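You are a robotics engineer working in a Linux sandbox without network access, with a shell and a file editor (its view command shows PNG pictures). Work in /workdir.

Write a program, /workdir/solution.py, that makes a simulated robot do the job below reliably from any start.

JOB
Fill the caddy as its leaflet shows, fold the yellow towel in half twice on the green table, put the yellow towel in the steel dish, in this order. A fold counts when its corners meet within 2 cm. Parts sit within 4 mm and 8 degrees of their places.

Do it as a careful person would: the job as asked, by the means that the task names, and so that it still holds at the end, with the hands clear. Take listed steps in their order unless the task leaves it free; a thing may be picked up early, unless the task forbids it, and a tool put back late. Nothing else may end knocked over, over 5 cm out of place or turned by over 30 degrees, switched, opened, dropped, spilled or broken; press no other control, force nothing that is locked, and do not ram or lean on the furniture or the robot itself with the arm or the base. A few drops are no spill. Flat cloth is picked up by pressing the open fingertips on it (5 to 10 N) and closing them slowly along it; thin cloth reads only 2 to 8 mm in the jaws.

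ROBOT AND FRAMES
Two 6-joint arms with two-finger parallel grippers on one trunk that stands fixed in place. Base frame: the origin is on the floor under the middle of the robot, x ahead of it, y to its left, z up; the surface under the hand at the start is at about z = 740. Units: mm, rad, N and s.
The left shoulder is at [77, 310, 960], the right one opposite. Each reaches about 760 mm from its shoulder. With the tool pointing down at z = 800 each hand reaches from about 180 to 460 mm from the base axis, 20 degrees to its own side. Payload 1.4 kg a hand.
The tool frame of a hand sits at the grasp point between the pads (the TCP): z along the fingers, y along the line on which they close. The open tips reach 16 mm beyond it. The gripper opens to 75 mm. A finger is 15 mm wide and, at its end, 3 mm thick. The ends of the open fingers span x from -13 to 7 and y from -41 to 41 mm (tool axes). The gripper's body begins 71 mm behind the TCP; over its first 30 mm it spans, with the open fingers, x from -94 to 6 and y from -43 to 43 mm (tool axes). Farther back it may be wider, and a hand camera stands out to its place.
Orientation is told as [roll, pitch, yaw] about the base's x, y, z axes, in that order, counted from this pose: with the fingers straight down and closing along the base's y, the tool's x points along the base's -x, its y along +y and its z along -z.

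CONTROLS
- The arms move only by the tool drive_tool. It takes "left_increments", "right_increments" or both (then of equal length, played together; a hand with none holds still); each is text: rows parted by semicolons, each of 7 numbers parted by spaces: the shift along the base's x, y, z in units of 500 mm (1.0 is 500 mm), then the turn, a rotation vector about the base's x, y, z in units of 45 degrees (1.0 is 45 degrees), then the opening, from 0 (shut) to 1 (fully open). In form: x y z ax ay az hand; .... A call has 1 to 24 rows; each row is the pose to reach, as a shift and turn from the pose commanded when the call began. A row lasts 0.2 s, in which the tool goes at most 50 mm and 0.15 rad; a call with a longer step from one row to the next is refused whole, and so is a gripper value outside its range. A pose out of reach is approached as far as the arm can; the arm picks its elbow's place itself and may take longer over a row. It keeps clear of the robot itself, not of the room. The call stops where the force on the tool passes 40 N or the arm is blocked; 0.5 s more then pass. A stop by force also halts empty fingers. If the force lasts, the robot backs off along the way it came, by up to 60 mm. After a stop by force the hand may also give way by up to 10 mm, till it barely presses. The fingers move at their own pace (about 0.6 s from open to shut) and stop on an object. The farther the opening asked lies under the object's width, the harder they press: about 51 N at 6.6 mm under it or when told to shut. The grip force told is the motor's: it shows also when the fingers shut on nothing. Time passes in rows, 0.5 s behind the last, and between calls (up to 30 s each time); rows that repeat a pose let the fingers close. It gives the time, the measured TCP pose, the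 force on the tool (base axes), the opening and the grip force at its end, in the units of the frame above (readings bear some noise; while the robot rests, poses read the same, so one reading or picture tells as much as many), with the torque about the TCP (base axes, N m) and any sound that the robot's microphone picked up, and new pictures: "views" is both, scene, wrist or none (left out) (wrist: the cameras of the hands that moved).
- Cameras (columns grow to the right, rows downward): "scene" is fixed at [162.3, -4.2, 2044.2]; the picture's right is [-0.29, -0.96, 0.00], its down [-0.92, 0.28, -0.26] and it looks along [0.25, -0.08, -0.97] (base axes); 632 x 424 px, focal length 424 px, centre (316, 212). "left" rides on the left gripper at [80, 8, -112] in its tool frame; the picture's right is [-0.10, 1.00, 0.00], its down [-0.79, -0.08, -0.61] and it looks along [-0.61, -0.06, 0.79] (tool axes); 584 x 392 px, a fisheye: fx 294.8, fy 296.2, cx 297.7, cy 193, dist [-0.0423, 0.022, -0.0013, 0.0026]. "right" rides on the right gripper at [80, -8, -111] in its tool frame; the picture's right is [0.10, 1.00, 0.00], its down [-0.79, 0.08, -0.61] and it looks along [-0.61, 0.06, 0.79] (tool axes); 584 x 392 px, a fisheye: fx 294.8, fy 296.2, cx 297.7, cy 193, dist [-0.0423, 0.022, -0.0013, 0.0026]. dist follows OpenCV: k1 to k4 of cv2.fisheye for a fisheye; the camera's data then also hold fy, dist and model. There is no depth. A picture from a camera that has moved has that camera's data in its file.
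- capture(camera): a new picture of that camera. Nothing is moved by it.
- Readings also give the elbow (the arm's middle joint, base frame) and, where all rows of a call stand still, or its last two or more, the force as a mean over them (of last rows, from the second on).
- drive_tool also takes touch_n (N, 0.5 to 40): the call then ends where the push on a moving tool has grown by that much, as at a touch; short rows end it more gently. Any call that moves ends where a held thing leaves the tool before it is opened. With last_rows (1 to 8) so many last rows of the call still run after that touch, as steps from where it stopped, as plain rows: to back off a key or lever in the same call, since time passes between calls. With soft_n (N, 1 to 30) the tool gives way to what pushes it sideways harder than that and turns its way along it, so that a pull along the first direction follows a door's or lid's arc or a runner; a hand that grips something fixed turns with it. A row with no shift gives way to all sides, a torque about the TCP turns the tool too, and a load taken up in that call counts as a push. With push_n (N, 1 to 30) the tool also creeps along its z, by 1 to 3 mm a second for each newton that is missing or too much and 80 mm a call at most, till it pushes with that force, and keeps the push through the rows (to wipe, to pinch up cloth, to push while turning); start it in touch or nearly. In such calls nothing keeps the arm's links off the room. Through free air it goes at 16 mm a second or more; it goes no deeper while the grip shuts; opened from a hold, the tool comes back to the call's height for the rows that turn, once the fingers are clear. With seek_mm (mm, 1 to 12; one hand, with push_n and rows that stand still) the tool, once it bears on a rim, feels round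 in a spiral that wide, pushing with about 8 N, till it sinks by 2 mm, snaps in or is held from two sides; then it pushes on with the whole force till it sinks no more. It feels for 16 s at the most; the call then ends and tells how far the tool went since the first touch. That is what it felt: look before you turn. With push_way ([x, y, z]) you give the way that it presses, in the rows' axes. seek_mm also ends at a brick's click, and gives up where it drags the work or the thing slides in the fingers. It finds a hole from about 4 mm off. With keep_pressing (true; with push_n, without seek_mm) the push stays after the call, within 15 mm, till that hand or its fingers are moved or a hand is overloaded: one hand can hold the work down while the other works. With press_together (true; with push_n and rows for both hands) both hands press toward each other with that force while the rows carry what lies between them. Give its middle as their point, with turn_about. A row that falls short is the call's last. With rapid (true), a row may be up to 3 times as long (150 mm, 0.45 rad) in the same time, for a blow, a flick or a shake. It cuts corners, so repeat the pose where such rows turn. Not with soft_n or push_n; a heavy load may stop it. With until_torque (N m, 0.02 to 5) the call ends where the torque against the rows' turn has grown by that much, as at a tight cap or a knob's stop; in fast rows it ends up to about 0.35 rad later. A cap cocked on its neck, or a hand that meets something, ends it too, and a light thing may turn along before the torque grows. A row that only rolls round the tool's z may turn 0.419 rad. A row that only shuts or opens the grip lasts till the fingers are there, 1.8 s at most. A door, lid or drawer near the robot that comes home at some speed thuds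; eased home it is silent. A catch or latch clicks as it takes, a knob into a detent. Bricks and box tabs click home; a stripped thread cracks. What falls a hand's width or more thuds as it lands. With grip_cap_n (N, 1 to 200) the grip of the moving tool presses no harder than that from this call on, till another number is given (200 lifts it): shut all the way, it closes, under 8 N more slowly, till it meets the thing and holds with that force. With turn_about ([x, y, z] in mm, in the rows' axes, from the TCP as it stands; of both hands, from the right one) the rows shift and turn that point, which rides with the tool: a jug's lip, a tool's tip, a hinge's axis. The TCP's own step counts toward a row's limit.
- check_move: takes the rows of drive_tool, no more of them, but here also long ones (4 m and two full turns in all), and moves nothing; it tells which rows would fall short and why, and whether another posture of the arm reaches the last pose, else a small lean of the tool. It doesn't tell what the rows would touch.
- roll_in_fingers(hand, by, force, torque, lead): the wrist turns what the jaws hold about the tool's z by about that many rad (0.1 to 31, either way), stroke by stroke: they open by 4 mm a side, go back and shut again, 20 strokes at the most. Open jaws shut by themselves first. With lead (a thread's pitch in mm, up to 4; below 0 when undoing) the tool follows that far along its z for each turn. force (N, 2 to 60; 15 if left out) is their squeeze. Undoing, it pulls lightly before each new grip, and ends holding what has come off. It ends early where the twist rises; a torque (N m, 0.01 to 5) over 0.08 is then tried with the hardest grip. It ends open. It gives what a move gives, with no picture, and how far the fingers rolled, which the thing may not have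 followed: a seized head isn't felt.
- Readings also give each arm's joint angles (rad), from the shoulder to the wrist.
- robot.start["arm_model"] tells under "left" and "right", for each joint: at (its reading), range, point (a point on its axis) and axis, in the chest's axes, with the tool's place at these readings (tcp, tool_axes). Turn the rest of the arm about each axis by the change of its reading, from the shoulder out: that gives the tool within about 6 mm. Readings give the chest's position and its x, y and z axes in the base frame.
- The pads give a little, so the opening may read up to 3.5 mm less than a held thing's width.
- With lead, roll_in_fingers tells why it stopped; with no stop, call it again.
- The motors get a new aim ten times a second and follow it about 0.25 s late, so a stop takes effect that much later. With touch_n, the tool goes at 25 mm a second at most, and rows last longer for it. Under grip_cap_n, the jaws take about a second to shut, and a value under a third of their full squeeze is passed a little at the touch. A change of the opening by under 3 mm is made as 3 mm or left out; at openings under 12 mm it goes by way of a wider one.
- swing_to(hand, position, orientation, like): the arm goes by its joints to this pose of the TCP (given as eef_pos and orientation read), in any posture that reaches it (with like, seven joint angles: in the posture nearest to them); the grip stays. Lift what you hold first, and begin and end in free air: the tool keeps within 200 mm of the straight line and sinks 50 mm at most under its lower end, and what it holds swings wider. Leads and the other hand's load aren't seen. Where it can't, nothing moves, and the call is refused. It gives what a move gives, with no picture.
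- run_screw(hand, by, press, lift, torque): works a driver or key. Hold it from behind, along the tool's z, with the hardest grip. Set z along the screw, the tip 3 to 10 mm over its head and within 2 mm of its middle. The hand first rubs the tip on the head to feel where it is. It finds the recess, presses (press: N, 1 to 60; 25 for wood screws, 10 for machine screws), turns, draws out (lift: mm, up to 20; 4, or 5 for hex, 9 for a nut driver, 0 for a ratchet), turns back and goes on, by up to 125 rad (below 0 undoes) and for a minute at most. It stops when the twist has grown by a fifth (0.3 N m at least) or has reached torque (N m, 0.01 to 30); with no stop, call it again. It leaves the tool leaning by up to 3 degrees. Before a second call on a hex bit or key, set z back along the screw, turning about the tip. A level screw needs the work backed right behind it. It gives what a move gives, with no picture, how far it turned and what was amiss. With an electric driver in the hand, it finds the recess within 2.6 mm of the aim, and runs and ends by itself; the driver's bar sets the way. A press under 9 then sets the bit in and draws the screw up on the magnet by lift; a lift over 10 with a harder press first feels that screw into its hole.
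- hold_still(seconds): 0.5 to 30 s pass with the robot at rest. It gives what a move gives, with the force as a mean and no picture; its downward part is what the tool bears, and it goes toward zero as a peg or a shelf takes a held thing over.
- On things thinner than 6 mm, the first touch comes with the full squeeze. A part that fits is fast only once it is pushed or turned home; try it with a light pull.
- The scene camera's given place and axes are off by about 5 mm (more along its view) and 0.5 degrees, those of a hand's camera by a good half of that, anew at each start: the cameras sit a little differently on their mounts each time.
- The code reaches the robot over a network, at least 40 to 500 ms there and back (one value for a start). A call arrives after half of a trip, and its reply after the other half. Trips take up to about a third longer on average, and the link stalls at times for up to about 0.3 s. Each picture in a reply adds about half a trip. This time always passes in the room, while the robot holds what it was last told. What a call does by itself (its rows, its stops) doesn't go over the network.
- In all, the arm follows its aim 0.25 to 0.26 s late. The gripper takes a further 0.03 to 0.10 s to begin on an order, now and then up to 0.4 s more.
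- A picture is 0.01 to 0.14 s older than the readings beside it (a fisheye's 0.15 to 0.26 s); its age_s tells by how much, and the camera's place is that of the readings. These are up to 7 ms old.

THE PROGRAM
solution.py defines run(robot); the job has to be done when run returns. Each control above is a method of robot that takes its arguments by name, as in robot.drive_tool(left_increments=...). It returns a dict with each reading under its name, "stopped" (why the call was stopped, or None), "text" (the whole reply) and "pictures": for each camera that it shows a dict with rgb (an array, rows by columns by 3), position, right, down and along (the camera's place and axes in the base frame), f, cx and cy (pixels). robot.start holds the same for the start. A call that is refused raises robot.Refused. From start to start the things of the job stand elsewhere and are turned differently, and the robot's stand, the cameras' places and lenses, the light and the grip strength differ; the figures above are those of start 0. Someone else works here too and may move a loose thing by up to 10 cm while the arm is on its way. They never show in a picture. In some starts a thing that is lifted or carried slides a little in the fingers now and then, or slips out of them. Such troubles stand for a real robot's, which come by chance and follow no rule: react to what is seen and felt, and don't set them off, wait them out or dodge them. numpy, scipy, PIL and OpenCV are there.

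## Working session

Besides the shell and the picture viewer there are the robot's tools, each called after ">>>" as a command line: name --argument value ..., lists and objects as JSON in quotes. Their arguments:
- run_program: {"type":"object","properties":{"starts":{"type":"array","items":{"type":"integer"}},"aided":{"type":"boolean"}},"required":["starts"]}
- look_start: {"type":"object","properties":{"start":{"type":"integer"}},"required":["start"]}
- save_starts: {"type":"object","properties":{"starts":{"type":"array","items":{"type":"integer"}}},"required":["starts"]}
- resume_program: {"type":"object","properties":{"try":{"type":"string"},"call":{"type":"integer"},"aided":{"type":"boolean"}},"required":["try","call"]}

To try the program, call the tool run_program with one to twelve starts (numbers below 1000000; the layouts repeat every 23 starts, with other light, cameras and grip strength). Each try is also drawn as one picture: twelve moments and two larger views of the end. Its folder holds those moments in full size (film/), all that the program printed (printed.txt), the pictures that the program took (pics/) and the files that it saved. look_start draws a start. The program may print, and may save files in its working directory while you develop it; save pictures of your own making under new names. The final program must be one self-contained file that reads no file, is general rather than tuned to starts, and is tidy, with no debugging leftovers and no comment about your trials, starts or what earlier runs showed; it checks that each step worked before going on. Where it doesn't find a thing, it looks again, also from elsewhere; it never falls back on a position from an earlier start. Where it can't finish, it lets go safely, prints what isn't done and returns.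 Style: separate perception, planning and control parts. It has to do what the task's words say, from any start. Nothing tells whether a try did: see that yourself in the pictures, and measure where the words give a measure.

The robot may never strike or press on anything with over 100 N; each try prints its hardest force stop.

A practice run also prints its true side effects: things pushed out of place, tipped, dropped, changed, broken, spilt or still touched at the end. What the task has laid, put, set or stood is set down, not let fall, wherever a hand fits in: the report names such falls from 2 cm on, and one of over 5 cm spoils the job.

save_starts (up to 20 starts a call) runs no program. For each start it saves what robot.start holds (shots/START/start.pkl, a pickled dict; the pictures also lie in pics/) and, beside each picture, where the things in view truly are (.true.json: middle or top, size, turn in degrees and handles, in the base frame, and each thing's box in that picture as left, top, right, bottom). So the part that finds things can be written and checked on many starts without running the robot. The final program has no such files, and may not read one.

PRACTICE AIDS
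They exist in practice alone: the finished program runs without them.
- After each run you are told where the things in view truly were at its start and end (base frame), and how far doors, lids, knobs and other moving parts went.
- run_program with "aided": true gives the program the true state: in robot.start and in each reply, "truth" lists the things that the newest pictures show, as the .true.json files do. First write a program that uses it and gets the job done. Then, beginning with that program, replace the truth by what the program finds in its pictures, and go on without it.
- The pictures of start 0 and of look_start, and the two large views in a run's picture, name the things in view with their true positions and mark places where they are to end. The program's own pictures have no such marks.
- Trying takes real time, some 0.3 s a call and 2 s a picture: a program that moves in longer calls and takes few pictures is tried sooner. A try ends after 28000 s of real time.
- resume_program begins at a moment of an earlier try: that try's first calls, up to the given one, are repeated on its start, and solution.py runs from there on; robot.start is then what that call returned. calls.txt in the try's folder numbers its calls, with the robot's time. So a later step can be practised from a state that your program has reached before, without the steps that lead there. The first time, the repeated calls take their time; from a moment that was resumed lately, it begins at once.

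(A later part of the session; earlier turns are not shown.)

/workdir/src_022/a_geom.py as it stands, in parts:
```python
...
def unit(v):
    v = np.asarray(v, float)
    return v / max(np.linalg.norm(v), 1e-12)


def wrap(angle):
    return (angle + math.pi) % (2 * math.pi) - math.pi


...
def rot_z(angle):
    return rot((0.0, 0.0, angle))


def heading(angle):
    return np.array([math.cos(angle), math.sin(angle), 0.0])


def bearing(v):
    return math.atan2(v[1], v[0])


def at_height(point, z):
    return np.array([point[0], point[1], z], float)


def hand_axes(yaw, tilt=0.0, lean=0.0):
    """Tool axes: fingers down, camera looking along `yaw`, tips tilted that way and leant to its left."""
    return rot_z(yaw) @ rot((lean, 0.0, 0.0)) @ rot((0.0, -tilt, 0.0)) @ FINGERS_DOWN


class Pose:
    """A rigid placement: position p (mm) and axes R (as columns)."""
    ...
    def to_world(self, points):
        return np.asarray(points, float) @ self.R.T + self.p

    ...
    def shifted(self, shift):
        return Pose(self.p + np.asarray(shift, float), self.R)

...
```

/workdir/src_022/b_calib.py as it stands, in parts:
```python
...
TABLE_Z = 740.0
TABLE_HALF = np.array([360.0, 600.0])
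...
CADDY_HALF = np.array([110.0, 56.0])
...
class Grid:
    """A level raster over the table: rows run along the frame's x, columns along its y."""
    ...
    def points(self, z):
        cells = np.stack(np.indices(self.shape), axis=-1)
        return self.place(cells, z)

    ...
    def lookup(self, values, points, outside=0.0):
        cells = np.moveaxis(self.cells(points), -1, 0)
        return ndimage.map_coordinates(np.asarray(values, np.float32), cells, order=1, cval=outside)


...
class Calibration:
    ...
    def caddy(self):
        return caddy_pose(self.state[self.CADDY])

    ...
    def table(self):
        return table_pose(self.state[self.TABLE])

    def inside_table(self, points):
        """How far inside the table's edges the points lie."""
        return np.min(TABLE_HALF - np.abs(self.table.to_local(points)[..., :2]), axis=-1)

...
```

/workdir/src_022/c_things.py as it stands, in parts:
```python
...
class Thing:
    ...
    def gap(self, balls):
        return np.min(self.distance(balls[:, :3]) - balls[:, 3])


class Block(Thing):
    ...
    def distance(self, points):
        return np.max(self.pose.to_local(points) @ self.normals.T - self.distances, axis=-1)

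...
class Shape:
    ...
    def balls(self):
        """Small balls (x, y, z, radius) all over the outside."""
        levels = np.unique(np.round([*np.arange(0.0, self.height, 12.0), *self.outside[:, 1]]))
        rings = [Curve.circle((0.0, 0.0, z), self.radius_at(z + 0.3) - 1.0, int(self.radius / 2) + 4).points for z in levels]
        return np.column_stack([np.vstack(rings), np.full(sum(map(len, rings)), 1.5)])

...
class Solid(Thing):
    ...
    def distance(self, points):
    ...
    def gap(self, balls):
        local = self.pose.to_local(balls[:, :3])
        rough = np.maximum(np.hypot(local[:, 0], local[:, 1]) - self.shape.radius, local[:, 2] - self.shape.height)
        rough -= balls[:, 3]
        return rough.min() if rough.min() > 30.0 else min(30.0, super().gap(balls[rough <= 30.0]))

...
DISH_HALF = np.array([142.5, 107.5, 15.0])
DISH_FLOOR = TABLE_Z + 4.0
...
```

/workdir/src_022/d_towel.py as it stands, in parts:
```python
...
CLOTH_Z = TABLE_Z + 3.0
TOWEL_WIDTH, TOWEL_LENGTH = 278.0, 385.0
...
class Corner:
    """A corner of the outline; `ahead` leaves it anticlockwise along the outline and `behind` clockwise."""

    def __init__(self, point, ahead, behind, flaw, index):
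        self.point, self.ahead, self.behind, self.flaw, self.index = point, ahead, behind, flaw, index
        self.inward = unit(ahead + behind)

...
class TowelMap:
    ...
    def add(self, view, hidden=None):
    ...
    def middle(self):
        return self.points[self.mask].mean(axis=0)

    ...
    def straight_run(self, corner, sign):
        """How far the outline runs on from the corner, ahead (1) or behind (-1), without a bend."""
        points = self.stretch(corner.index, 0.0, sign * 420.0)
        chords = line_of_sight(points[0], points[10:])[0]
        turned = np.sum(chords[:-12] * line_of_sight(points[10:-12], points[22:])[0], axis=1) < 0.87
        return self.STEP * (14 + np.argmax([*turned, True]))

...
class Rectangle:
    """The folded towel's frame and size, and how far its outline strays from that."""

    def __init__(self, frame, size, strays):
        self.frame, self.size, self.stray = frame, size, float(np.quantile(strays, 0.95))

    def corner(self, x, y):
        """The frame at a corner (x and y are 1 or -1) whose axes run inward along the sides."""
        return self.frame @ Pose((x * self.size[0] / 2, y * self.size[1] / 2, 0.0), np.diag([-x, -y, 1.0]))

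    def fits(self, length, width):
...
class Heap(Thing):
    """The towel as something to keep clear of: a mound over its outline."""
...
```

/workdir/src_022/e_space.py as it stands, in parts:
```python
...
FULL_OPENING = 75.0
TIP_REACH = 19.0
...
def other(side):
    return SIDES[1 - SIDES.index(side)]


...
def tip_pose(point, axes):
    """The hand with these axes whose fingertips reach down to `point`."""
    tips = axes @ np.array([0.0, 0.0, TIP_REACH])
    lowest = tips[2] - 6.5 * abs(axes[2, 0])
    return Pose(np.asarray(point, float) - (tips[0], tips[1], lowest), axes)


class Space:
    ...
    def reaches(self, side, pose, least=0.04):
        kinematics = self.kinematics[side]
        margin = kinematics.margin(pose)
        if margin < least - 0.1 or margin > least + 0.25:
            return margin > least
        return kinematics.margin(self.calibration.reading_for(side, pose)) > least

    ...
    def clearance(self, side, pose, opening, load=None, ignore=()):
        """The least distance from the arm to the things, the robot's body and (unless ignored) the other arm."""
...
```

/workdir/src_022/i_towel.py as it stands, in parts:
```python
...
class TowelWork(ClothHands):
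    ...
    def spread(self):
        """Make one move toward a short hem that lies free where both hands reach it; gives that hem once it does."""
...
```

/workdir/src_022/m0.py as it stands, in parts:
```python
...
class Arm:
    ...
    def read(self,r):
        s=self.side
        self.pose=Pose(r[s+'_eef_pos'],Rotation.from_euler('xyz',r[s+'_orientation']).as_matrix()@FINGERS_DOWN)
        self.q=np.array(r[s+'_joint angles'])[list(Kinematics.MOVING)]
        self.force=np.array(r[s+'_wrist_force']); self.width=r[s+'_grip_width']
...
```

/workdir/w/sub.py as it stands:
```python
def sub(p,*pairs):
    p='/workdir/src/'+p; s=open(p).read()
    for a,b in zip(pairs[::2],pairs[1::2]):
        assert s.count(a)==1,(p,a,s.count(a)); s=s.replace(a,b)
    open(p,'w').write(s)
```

View /workdir/w/a.png

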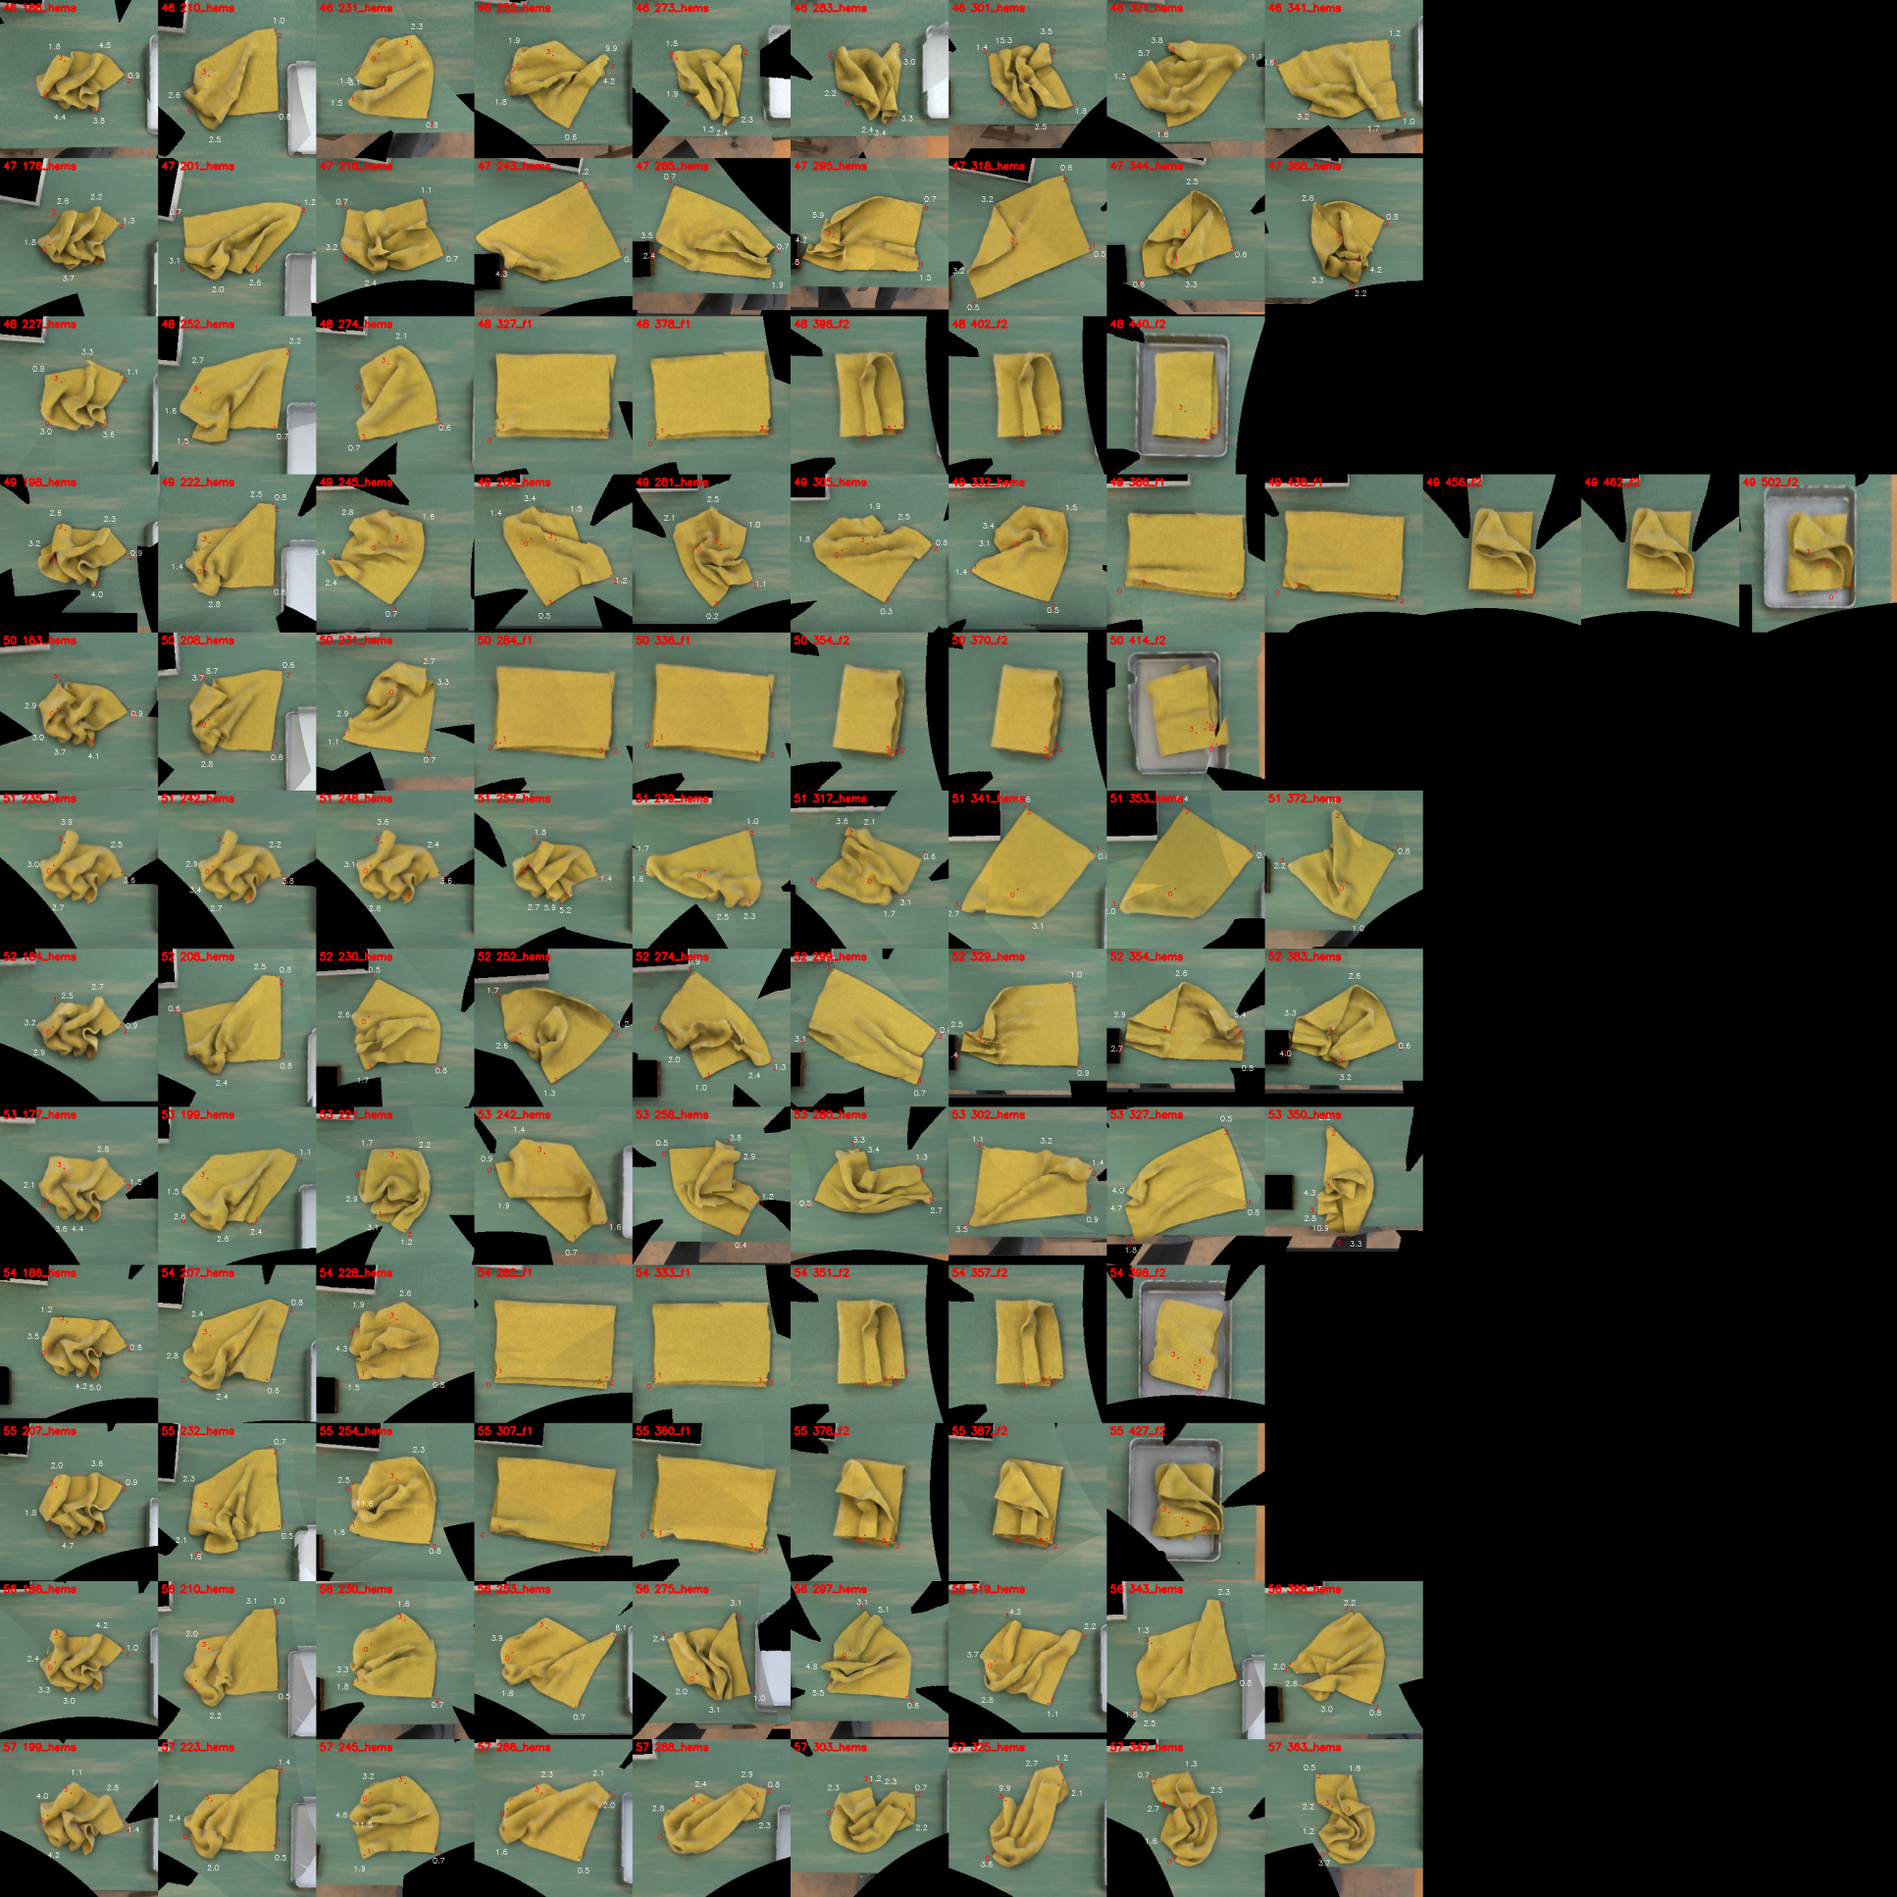

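```bash
cd /workdir && cat > src/e_cloth.py <<'EOF'
from e_transfer import *  # build: drop

# ======================================================================================
# Planning: pinching, dragging and folding cloth
# ======================================================================================
LAYER = 4.5
# For so many layers: the opening and the push that gather them, and the least and most that the fingers then read.
PINCHES = {1: (40.0, 6.0, 1.0, 6.5), 2: (52.0, 11.0, 6.5, 14.0), 4: (70.0, 17.0, 12.5, 28.0)}
END_INSET = 8.0
SIGHT_DISTANCE = 90.0
OUTWARD = {"left": 1.0, "right": -1.0}
INWARD_HEM = {"left": "ahead", "right": "behind"}
# Dragged by a corner, the bulk of the cloth follows this far behind, with the short hem at this angle to it.
TRAIL, TRAIL_ANGLE = 200.0, 0.74


def tilt_of(pose):
    """The angle between the pose's z axis and the vertical."""
    return math.acos(min(1.0, abs(pose.R[2, 2])))


def polyline(points, spacing):
    """Points along the straight lines through these, at most `spacing` apart, without the first one."""
    return np.vstack([np.linspace(start, end, 2 + int(np.linalg.norm(end - start) / spacing))[1:]
                      for start, end in zip(points[:-1], points[1:])])


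def trail(path, bulk):
    """Where the bulk of the cloth is while a corner goes along the path."""
    places = []
    for point in path:
        bulk = point + (bulk - point) * min(1.0, TRAIL / (np.linalg.norm(bulk - point) + 1e-6))
        places.append(bulk)
    return np.array(places)


def first_found(choices):
    return next((choice for choice in choices if choice is not None), None)


class Pinch:
    """Two fingertips that stand on the cloth at a corner and close across its hem "ahead" or "behind".

    The hand looks along that hem (sense 1) or back (sense -1), turned by `toe` and with its tips tilted by `tilt`.
    """

    def __init__(self, side, corner, hem, layers=1, sense=1.0, tilt=0.0, toe=0.0, wider=0.0):
        self.side, self.corner, self.hem, self.layers = side, corner, hem, layers
        self.sense, self.tilt, self.toe, self.opening = sense, tilt, toe, PINCHES[layers][0] + wider
        along, beside = (corner.ahead, corner.behind) if hem == "ahead" else (corner.behind, corner.ahead)
        inward = unit(beside - (beside @ along) * along)
        self.yaw, self.across, self.depth = bearing(sense * along) + toe, rot_z(toe) @ inward, END_INSET + self.opening / 2
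        slant = np.clip((beside @ along) / max(beside @ inward, 0.1), 0.0, 0.5)
        self.inset = 12.0 + 4.0 * layers + (self.opening + END_INSET) * slant + self.opening / 2 * abs(math.sin(toe))
        self.point = at_height(corner.point + self.inset * along + self.depth * inward, TABLE_Z + 1.0 + LAYER * (layers - 1))

    def anew(self, corner, wider):
        return Pinch(self.side, corner, self.hem, self.layers, self.sense, self.tilt, self.toe, wider)


class Fold:
    """A fold of so many layers, `span` wide and `length` long, made by laying down one side from both hands.

    The hands face each other along that side, tilted and toed out to make room and to spare their wrists.
    The side is set down `short` of the lower corners. `place` (x, y, yaw) is the handiest line for them.
    """

    def __init__(self, layers, span, length, short, tilts, toes, place):
        self.layers, self.span, self.length, self.short, self.place = layers, span, length, short, place
        self.tilts = dict(zip(SIDES, tilts))
        self.toes = {side: OUTWARD[side] * toe for side, toe in zip(SIDES, toes)}
        # The held side's way as (ahead of the line, height): hanging free, laying the lower half, coming back.
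        self.hang = (-0.08 * length, length + 15.0)
        self.drape = ((15.0, length - 20.0), (0.29 * length, 0.71 * length), (0.63 * length, 0.35 * length))
        self.back = ((0.46 * length, 0.31 * length), (0.17 * length + 50.0, 0.2 * length + 15.0))

    def pinch(self, side, corner):
        return Pinch(side, corner, INWARD_HEM[side], self.layers, 1.0, self.tilts[side], self.toes[side])


FIRST_FOLD = Fold(1, TOWEL_WIDTH, TOWEL_LENGTH, -6.0, (0.0, 0.2), (0.0, 0.3), (380.0, -160.0, 0.58))
SECOND_FOLD = Fold(2, TOWEL_LENGTH / 2 + 3.0, TOWEL_WIDTH, 2.0, (0.3, 0.5), (0.35, 0.0), (325.0, -40.0, -0.35))


class Drag:
    """A corner's way over the table, as the poses of the hand that has pinched it.

    With `partner`, the hand keeps its hold, and the hem's other corner is expected there.
    """

    def __init__(self, pinch, way, cost=0.0, partner=None):
        self.pinch, self.way, self.cost, self.partner = pinch, way, cost, partner
        self.point = pinch.point


class Haul:
    """The heap's way over the table, as the first and last pose of the hand that has its middle."""

    def __init__(self, side, first, last):
        self.side, self.first, self.last, self.point = side, first, last, first.p


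class ClothPlanner:
    """Chooses where the towel is spread and folded, and the hands' poses on it."""

    def __init__(self, space):
        self.space, self.scene = space, space.scene

    def caddy_berth(self):
        """The least y of the caddy's middle that leaves room for the towel."""
        return min(270.0, self.scene.calibration.table.p[1] + TABLE_HALF[1] - CADDY_HALF[0] - 30.0)

    def front(self):
        """The place before the robot, between the caddy and the dish, at which the towel is spread."""
        calibration, dish = self.scene.calibration, self.scene.things["dish"].pose
        dish_edge = dish.p[1] + np.abs(dish.R[1, :2]) @ DISH_HALF[:2]
        y = max(min(-50.0, calibration.caddy.p[1] - CADDY_HALF[0] - 200.0), dish_edge + 220.0)
        return np.array([max(350.0, calibration.table.p[0] - TABLE_HALF[0] + 110.0), y, CLOTH_Z])

    def room(self, points, *but):
        """The distance of each point on the table from its edges and from the things on it."""
        gaps = [thing.distance(points + 5.0 * UP) for name, thing in self.scene.things.items()
                if name not in ("towel", *but) and name not in self.scene.seated]
        return np.min([*gaps, self.scene.calibration.inside_table(points)], axis=0)

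    def hand_at(self, side, point, yaw, tilt=0.0, rise=0.0, lean=False, most=0.85):
        """The hand with its fingertips at the point, tilted as much more as it takes to reach there and `rise` higher.

        Without `lean` it tilts about the line on which the fingers close, so that both tips stay level.
        None if `most` is not enough.
        """
        azimuth = self.space.kinematics[side].azimuth(point)
        for more in np.arange(0.0, most + 0.01, 0.05):
            axes = (rot(-more * heading(azimuth + math.pi / 2)) @ hand_axes(yaw, tilt) if lean
                    else hand_axes(yaw, tilt + more * np.sign(math.cos(yaw - azimuth))))
            pose = tip_pose(point, axes)
            if self.space.reaches(side, pose, 0.12) and self.space.reaches(side, pose.shifted(rise * UP), 0.08):
                return pose
        return None

    def free(self, side, pose, opening, *ignore):
        return pose is not None and self.space.clearance(side, pose, opening, ignore=("towel", "arm", *ignore)) > 6.0

    def pinch_hand(self, pinch):
        """The hand's pose for the pinch, or None."""
        pose = self.hand_at(pinch.side, pinch.point, pinch.yaw, pinch.tilt, 45.0, most=0.7 - pinch.tilt)
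        return pose if self.free(pinch.side, pose, pinch.opening) else None

    def apart(self, hands, opening):
        return self.space.gap(*(self.space.balls(side, pose, opening) for side, pose in hands.items())) > 22.0

    # ---- Spreading ----

    def drag_way(self, pinch, path, turns, down):
        """The hand's poses that take the pinched corner along the path, turned by these angles, and maybe down; or None."""
        way, grasp = [], pinch.point + pinch.opening / 2 * pinch.across - pinch.corner.point
        heights = np.where(self.scene.things["dish"].distance(path + 5.0 * UP) < 70.0, 60.0, 26.0)
        for point, turn, height in zip(path, turns, heights):
            last = down and len(way) == len(path) - 1
            point = at_height(point + rot_z(turn) @ grasp, CLOTH_Z + (0.0 if last else height))
            level = self.hand_at(pinch.side, point, pinch.yaw + turn, rise=45.0, most=0.7) if last else None
            way.append(level or self.hand_at(pinch.side, point, pinch.yaw + turn, rise=45.0, lean=True, most=0.7))
            if not self.free(pinch.side, way[-1], pinch.opening):
                return None
        return way

    def drag_by(self, pinch, path, inwards, down=True):
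        """The drag by this pinch along the path, with the cloth about toward `inwards` from the corner; or None."""
        turns = np.unwrap([0.0] + [bearing(inward) - bearing(pinch.corner.inward) for inward in inwards])[1:]
        shares = np.arange(1, len(path) + 1) / len(path)
        first = self.pinch_hand(pinch)
        for slack in (0.0, 0.3, -0.3, 0.6, -0.6, 0.9, -0.9) if first is not None else ():
            way = self.drag_way(pinch, path, turns * np.minimum(3.0 * shares, 1.0) + slack * shares, down)
            if way is not None:
                return Drag(pinch, way, abs(slack) + 2.0 * tilt_of(first) + tilt_of(way[-1]) + 3.0 * abs(way[-1].R[2, 1]))
        return None

    def drag(self, sides, corner, hem, path, inwards):
        """The best drag of the corner along the path, or None. A pinch across `hem` leaves the cloth flatter."""
        drags = [self.drag_by(Pinch(side, corner, across, sense=sense), path, inwards)
                 for side, across, sense in itertools.product(sides, ("ahead", "behind"), (1.0, -1.0))]
        return min(filter(None, drags), key=lambda drag: drag.cost + 0.7 * (drag.pinch.hem != hem), default=None)

    def stretch(self, towel, corner, turns):
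        """The best drag that draws the corner out of the heap, so that its short hem straightens; or None.

        The pull is turned by one of these angles from the way straight out, away from the side on which that hem lies.
        """
        hem, sign = ("ahead", -1.0) if towel.straight_run(corner, -1.0) > TOWEL_WIDTH + 20.0 else ("behind", 1.0)
        away = unit(corner.point - towel.middle)
        anchor = corner.point - 160.0 * (rot_z(0.7 * sign) @ away)
        choices = []
        for turn, length in itertools.product(turns, (150.0, 175.0, 200.0, 220.0, 240.0)):
            end = corner.point + length * (rot_z(sign * turn) @ away)
            span, back = np.linalg.norm(end - anchor), unit(anchor - end)
            room = self.room(np.linspace(end, end + min(span, TOWEL_WIDTH) * back, 12)).min()
            reach = min(np.linalg.norm((end - kinematics.base)[:2]) for kinematics in self.space.kinematics.values())
            merit = min(span, 365.0) + 1.5 * min(room, 45.0) - 25.0 * abs(turn - 1.25) - 0.4 * max(reach - 580.0, 0.0)
            if room > 5.0 and reach < 670.0 and span > 325.0:
                choices.append((merit - 0.02 * length, end, rot_z(-sign * math.pi / 4) @ back))
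        for side, (_, end, inward) in itertools.product(SIDES[::-1], sorted(choices, key=lambda choice: -choice[0])[:10]):
            path = polyline([corner.point, end], 60.0)
            drag = self.drag([side], corner, hem, path, [inward] * len(path))
            if drag is not None:
                return drag
        return None

    def haul(self, towel):
        """The haul that brings the heap before the robot; or None."""
        goal = self.front() + (20.0, -20.0, 0.0)
        for side in SIDES[::-1] if np.linalg.norm(goal - towel.middle) > 40.0 else ():
            yaw = self.space.kinematics[side].azimuth(towel.middle)
            first = self.hand_at(side, towel.middle + 4.0 * UP, yaw, rise=70.0)
            last = first and self.hand_at(side, goal + 4.0 * UP, yaw, tilt_of(first), 70.0)
            if self.free(side, first, FULL_OPENING) and self.free(side, last, FULL_OPENING):
                return Haul(side, first, last)
        return None

    def align(self, towel, hem):
        """The drag that should leave the hem nearest to lying across before the robot; or None."""
        front, gaps, choices = self.front(), Heap(towel).gaps, []
        vias = Grid((280.0, front[1] - 360.0), (640.0, front[1] + 280.0), 70.0).points(CLOTH_Z).reshape(-1, 3)
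        for end, ahead, via in itertools.product(hem.flat, (0.0, 50.0), [None, *vias[self.room(vias) > 50.0]]):
            corner, goal = getattr(hem, end), front + (ahead, OUTWARD[end] * TOWEL_WIDTH / 2, 0.0)
            path = polyline([corner.point, goal] if via is None else [corner.point, via, goal], 50.0)
            bulk = trail(path, towel.middle)
            spans = np.linalg.norm(bulk - path, axis=1)
            askew = wrap(bearing(bulk[-1] - goal) + OUTWARD[end] * (math.pi / 2 - TRAIL_ANGLE))
            cost = 100.0 * abs(askew) + 1.5 * max(150.0 - spans.min(), 0.0) + TRAIL - spans[-1] + 1.5 * len(path)
            cost += max(120.0 - self.room(bulk[1:]).min(initial=120.0), 0.0) + 0.1 * ahead
            cost += 0.2 * max(path[:, 0].max() - 520.0, 0.0) + 3.0 * max(40.0 - self.room(path).min(), 0.0)
            cost += 0.15 * np.sum(np.maximum(30.0 - towel.grid.lookup(gaps, path[1:4], 30.0), 0.0))
            if np.linalg.norm(bulk[-1] - towel.middle) > 25.0:
                choices.append((cost, corner, INWARD_HEM[end], path, bulk - path))
        return first_found(self.drag(SIDES, *choice[1:]) for choice in sorted(choices, key=lambda choice: choice[0])[:15])

    def tugs(self, towel, hem, side):
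        """Pulls on the hem's corner at this side, as (cost, path, the bulk's path, the other corner thereafter).

        A corner that trails over the table comes to lie flat, so a bunched one has to be drawn along some way.
        """
        corner, mate, sign = getattr(hem, side), getattr(hem, other(side)), OUTWARD[side]
        out, flat = unit(corner.point - mate.point), other(side) in hem.flat
        beside = sign * wrap(bearing(towel.middle - corner.point) - bearing(-out))
        pulls = list(itertools.product(np.arange(-0.2, 1.61, 0.2), np.arange(80.0, 381.0, 30.0)))
        for turn, length in [(0.0, max(TOWEL_WIDTH - hem.span, 5.0))] * flat + pulls:
            path = polyline([corner.point, corner.point + length * (rot_z(-sign * turn) @ out)], 50.0)
            bulk = trail(path, towel.middle)
            angle = beside + (TRAIL_ANGLE - beside) * min(length / 250.0, 1.0)
            back = -out if length < 70.0 else rot_z(-sign * angle) @ unit(bulk[-1] - path[-1])
            point = path[-1] + (TOWEL_WIDTH - 12.0) * back
            travel, askew = np.linalg.norm(point - mate.point), wrap(bearing(sign * back) + 1.25)
            cost = 0.1 * length + 40.0 * abs(askew) + (0.0 if flat else max(150.0 - travel, 0.0) + 40.0 * abs(turn - 0.5))
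            cost += 0.5 * max(90.0 - self.room(bulk).min(), 0.0) + 0.3 * max(40.0 - self.room(path).min(), 0.0)
            cost += max(90.0 - self.room(point[None])[0], 0.0) + max(300.0 - point[0], 0.0)
            cost += 0.4 * max(np.linalg.norm((point - self.space.kinematics[other(side)].base)[:2]) - 480.0, 0.0)
            if abs(askew) < 0.8 and self.room(path, "dish").min() > 30.0 and (flat or travel > 80.0):
                square = [back, rot_z(sign * math.pi / 2) @ back][::int(-sign)]
                yield cost, path, bulk - path, Corner(point, *square, 0.0)

    def tug(self, towel, hem):
        """The drag by which one hand, holding on, brings the hem's other corner flat to the other hand; or None."""
        sides = [side for side in hem.flat if self.pinch_hand(FIRST_FOLD.pinch(side, getattr(hem, side)))]
        choices = sorted(((*tug, side) for side in sides for tug in self.tugs(towel, hem, side)), key=lambda tug: tug[0])
        for cost, path, inwards, partner, side in choices[:25]:
            second = self.pinch_hand(FIRST_FOLD.pinch(other(side), partner)) if cost < 170.0 else None
            drag = second and self.drag_by(FIRST_FOLD.pinch(side, getattr(hem, side)), path, inwards, False)
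            if drag and self.apart({side: drag.way[-1], other(side): second}, 40.0):
                return Drag(drag.pinch, drag.way, cost, partner.point)
        return None

    def spreading_moves(self, towel):
        """Moves that bring a short hem nearer to being held at both ends, the most promising first; or None for each."""
        hems, tips = towel.hems(), towel.tips()
        for plan, hem in itertools.product((self.tug, self.align), hems):
            yield plan(towel, hem)
        for corner in tips[:1]:
            yield self.stretch(towel, corner, np.arange(0.95, 1.6, 0.1))
        yield self.haul(towel)
        for corner in tips[:4]:
            yield self.stretch(towel, corner, np.arange(-0.25, 2.1, 0.15))

    # ---- Folding ----

    def hem_hands(self, pinches, line, span, ahead, height, lean=True):
        """The hands that hold a side of this span stretched, `ahead` of a line on the table and `height` above it; or None."""
        hands = {}
        for side, pinch in pinches.items():
            point = line.to_world((ahead, OUTWARD[side] * (span / 2 - pinch.inset - 1.5), height))
            yaw = bearing(-OUTWARD[side] * line.R[:, 1]) + pinch.toe
            hands[side] = self.hand_at(side, point, yaw, pinch.tilt, 0.0 if lean else 45.0, lean, 1.1)
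            if not self.free(side, hands[side], 0.0 if lean else pinch.opening):
                return None
        return hands if self.apart(hands, 10.0) else None

    def side_pinches(self, folded):
        """The pinches with which both hands take the once folded towel by its left side; or None."""
        pinches = {side: SECOND_FOLD.pinch(side, folded.corner(OUTWARD[side], 1)) for side in SIDES}
        hands = {side: self.pinch_hand(pinch) for side, pinch in pinches.items()}
        return pinches if None not in hands.values() and self.apart(hands, PINCHES[2][0]) else None

    def site(self, fold):
        """The line on the table at which the fold's corners are to meet, with its x axis toward the crease; or None."""
        size = np.array([fold.length / 2 + 3.0, fold.span])
        steps = itertools.product((0.0, 20.0, -20.0, 40.0), np.arange(-120.0, 121.0, 20.0), (0.0, 0.08, -0.08, 0.16, -0.16))
        choices = []
        for step in steps:
            x, y, yaw = np.add(fold.place, step)
            line = Pose((x, y, CLOTH_Z), rot_z(yaw))
            folded = Rectangle(line.shifted(size[0] / 2 * line.R[:, 0]), size)
            room = self.room(polyline([corner.point for corner in folded.corners() * 2][:5], 40.0)).min()
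            if room > 30.0:
                choices.append((np.linalg.norm(np.multiply(step, (1.0, 1.0, 250.0))) - 2.0 * min(room, 60.0), line, folded))
        for _, line, folded in sorted(choices, key=lambda choice: choice[0])[:60]:
            pinches = {side: fold.pinch(side, folded.corner(-1, OUTWARD[side])) for side in SIDES}
            stops = [(ahead, 2.0, False) for ahead in (10.0, 55.0)] + [fold.hang, *fold.drape, *fold.back]
            if all(self.hem_hands(pinches, line, fold.span, *stop) for stop in stops) and (
                    self.side_pinches(folded) if fold is FIRST_FOLD else self.hem_side_hand(folded)):
                return line
        return None

    # ---- Stowing ----

    def hem_side_hand(self, folded, opening=PINCHES[4][0], out=-END_INSET):
        """The right hand with its fingertips on the twice folded towel, across the side that has the hems; or None."""
        point = folded.frame.to_world((0.0, -folded.size[1] / 2 - out + opening / 2, 0.0))
        yaw, top = bearing(folded.frame.R[:, 0]), 1.0 + 3.0 * LAYER
        level = self.hand_at("right", at_height(point, TABLE_Z + (top / 2 if out > 0 else top)), yaw, rise=45.0)
        if out > 0:
            level = level and tip_pose(at_height(point, TABLE_Z + top / 2), hand_axes(yaw, tilt_of(level), math.asin(top / opening)))
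        return level if self.free("right", level, opening) else None

    def into_dish(self, length, depth):
        """The right hand's poses that set the hanging towel's end on the dish's floor and lay it down from there; or None."""
        dish, hang = self.scene.things["dish"].pose, length - depth
        floor = Pose(at_height(dish.p, DISH_FLOOR), rot_z(wrap(2 * bearing(dish.R[:, 0])) / 2))
        stations = [(0.0, hang + 65.0), (0.0, hang + 10.0)]
        stations += [(-hang * ahead, 3.0 * LAYER + hang * height) for ahead, height in ((0.3, 0.8), (0.65, 0.5), (0.97, 0.15), (1.04, 0.0))]
        for shift, tilt in itertools.product((12.0, 24.0), np.arange(0.0, 0.61, 0.05)):
            way = [tip_pose(floor.to_world((length / 2 + shift + x, 0.0, z)), hand_axes(bearing(-floor.R[:, 1]), tilt))
                   for x, z in stations]
            way[:-2] = [self.hand_at("right", pose.to_world(TIP_REACH * UP), bearing(-floor.R[:, 1]), tilt, lean=True) for pose in way[:-2]]
            if all(self.free("right", pose, 60.0, "dish") and self.space.reaches("right", pose, 0.1) for pose in way):
                return way
        return None
EOF
PYTHONPATH=w python - <<'EOF'
from sub import sub
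sub('src/d_towel.py','''    def __init__(self, point, ahead, behind, flaw, index):
''','''    def __init__(self, point, ahead, behind, flaw=0.0, index=0):
''','''    def __init__(self, frame, size, strays):
        self.frame, self.size, self.stray = frame, size, float(np.quantile(strays, 0.95))

    def corner(self, x, y):
        """The frame at a corner (x and y are 1 or -1) whose axes run inward along the sides."""
        return self.frame @ Pose((x * self.size[0] / 2, y * self.size[1] / 2, 0.0), np.diag([-x, -y, 1.0]))
''','''    def __init__(self, frame, size, strays=0.0):
        self.frame, self.size, self.stray = frame, size, float(np.quantile(strays, 0.95))

    def corner_frame(self, x, y):
        """The frame at a corner (x and y are 1 or -1) whose axes run inward along the sides."""
        return self.frame @ Pose((x * self.size[0] / 2, y * self.size[1] / 2, 0.0), np.diag([-x, -y, 1.0]))

    def corner(self, x, y):
        frame = self.corner_frame(x, y)
        return Corner(frame.p, *frame.R.T[:2][::int(x * y)])

    def corners(self):
        return [self.corner(x, y) for x, y in ((-1, 1), (-1, -1), (1, -1), (1, 1))]
''')
EOF
cat w/sub.py; grep -n "DISH_FLOOR\|DISH_HALF\|def search_dish" src/*.py | head; sed -n '/^def search_dish/,/^def /p' src/c_things.py
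```

```text
def sub(p,*pairs):
    p='/workdir/src/'+p; s=open(p).read()
    for a,b in zip(pairs[::2],pairs[1::2]):
        assert s.count(a)==1,(p,a,s.count(a)); s=s.replace(a,b)
    open(p,'w').write(s)
src/c_things.py:299:DISH_HALF = np.array([142.5, 107.5, 15.0])
src/c_things.py:300:DISH_FLOOR = TABLE_Z + 4.0
src/c_things.py:339:def search_dish(views, calibration):
src/c_things.py:342:    points = grid.points(TABLE_Z + 2 * DISH_HALF[2])
src/c_things.py:344:    score, pose = search_slab(layer, grid, np.radians(np.arange(-90.0, 90.0, 2.0)), DISH_HALF[:2], lambda local: True)
src/c_things.py:345:    return Block.box(pose.shifted(DISH_HALF[2] * UP), DISH_HALF) if score > 0.3 else None
src/e_cloth.py:116:        dish_edge = dish.p[1] + np.abs(dish.R[1, :2]) @ DISH_HALF[:2]
src/e_cloth.py:336:        floor = Pose(at_height(dish.p, DISH_FLOOR), rot_z(wrap(2 * bearing(dish.R[:, 0])) / 2))
def search_dish(views, calibration):
    """The steel dish as a block, or None."""
    grid = table_grid(calibration, 4.0)
    points = grid.points(TABLE_Z + 2 * DISH_HALF[2])
    layer = top_view(views, points, "steel") - top_view(views, points, "table")
    score, pose = search_slab(layer, grid, np.radians(np.arange(-90.0, 90.0, 2.0)), DISH_HALF[:2], lambda local: True)
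    return Block.box(pose.shifted(DISH_HALF[2] * UP), DISH_HALF) if score > 0.3 else None


def search_leaflet(views, calibration):Traceback (most recent call last):
  File "<stdin>", line 2, in <module>
  File "/workdir/w/sub.py", line 2, in sub
    p='/workdir/src/'+p; s=open(p).read()
                           ~~~~^^^
FileNotFoundError: [Errno 2] No such file or directory: '/workdir/src/src/d_towel.py'
```

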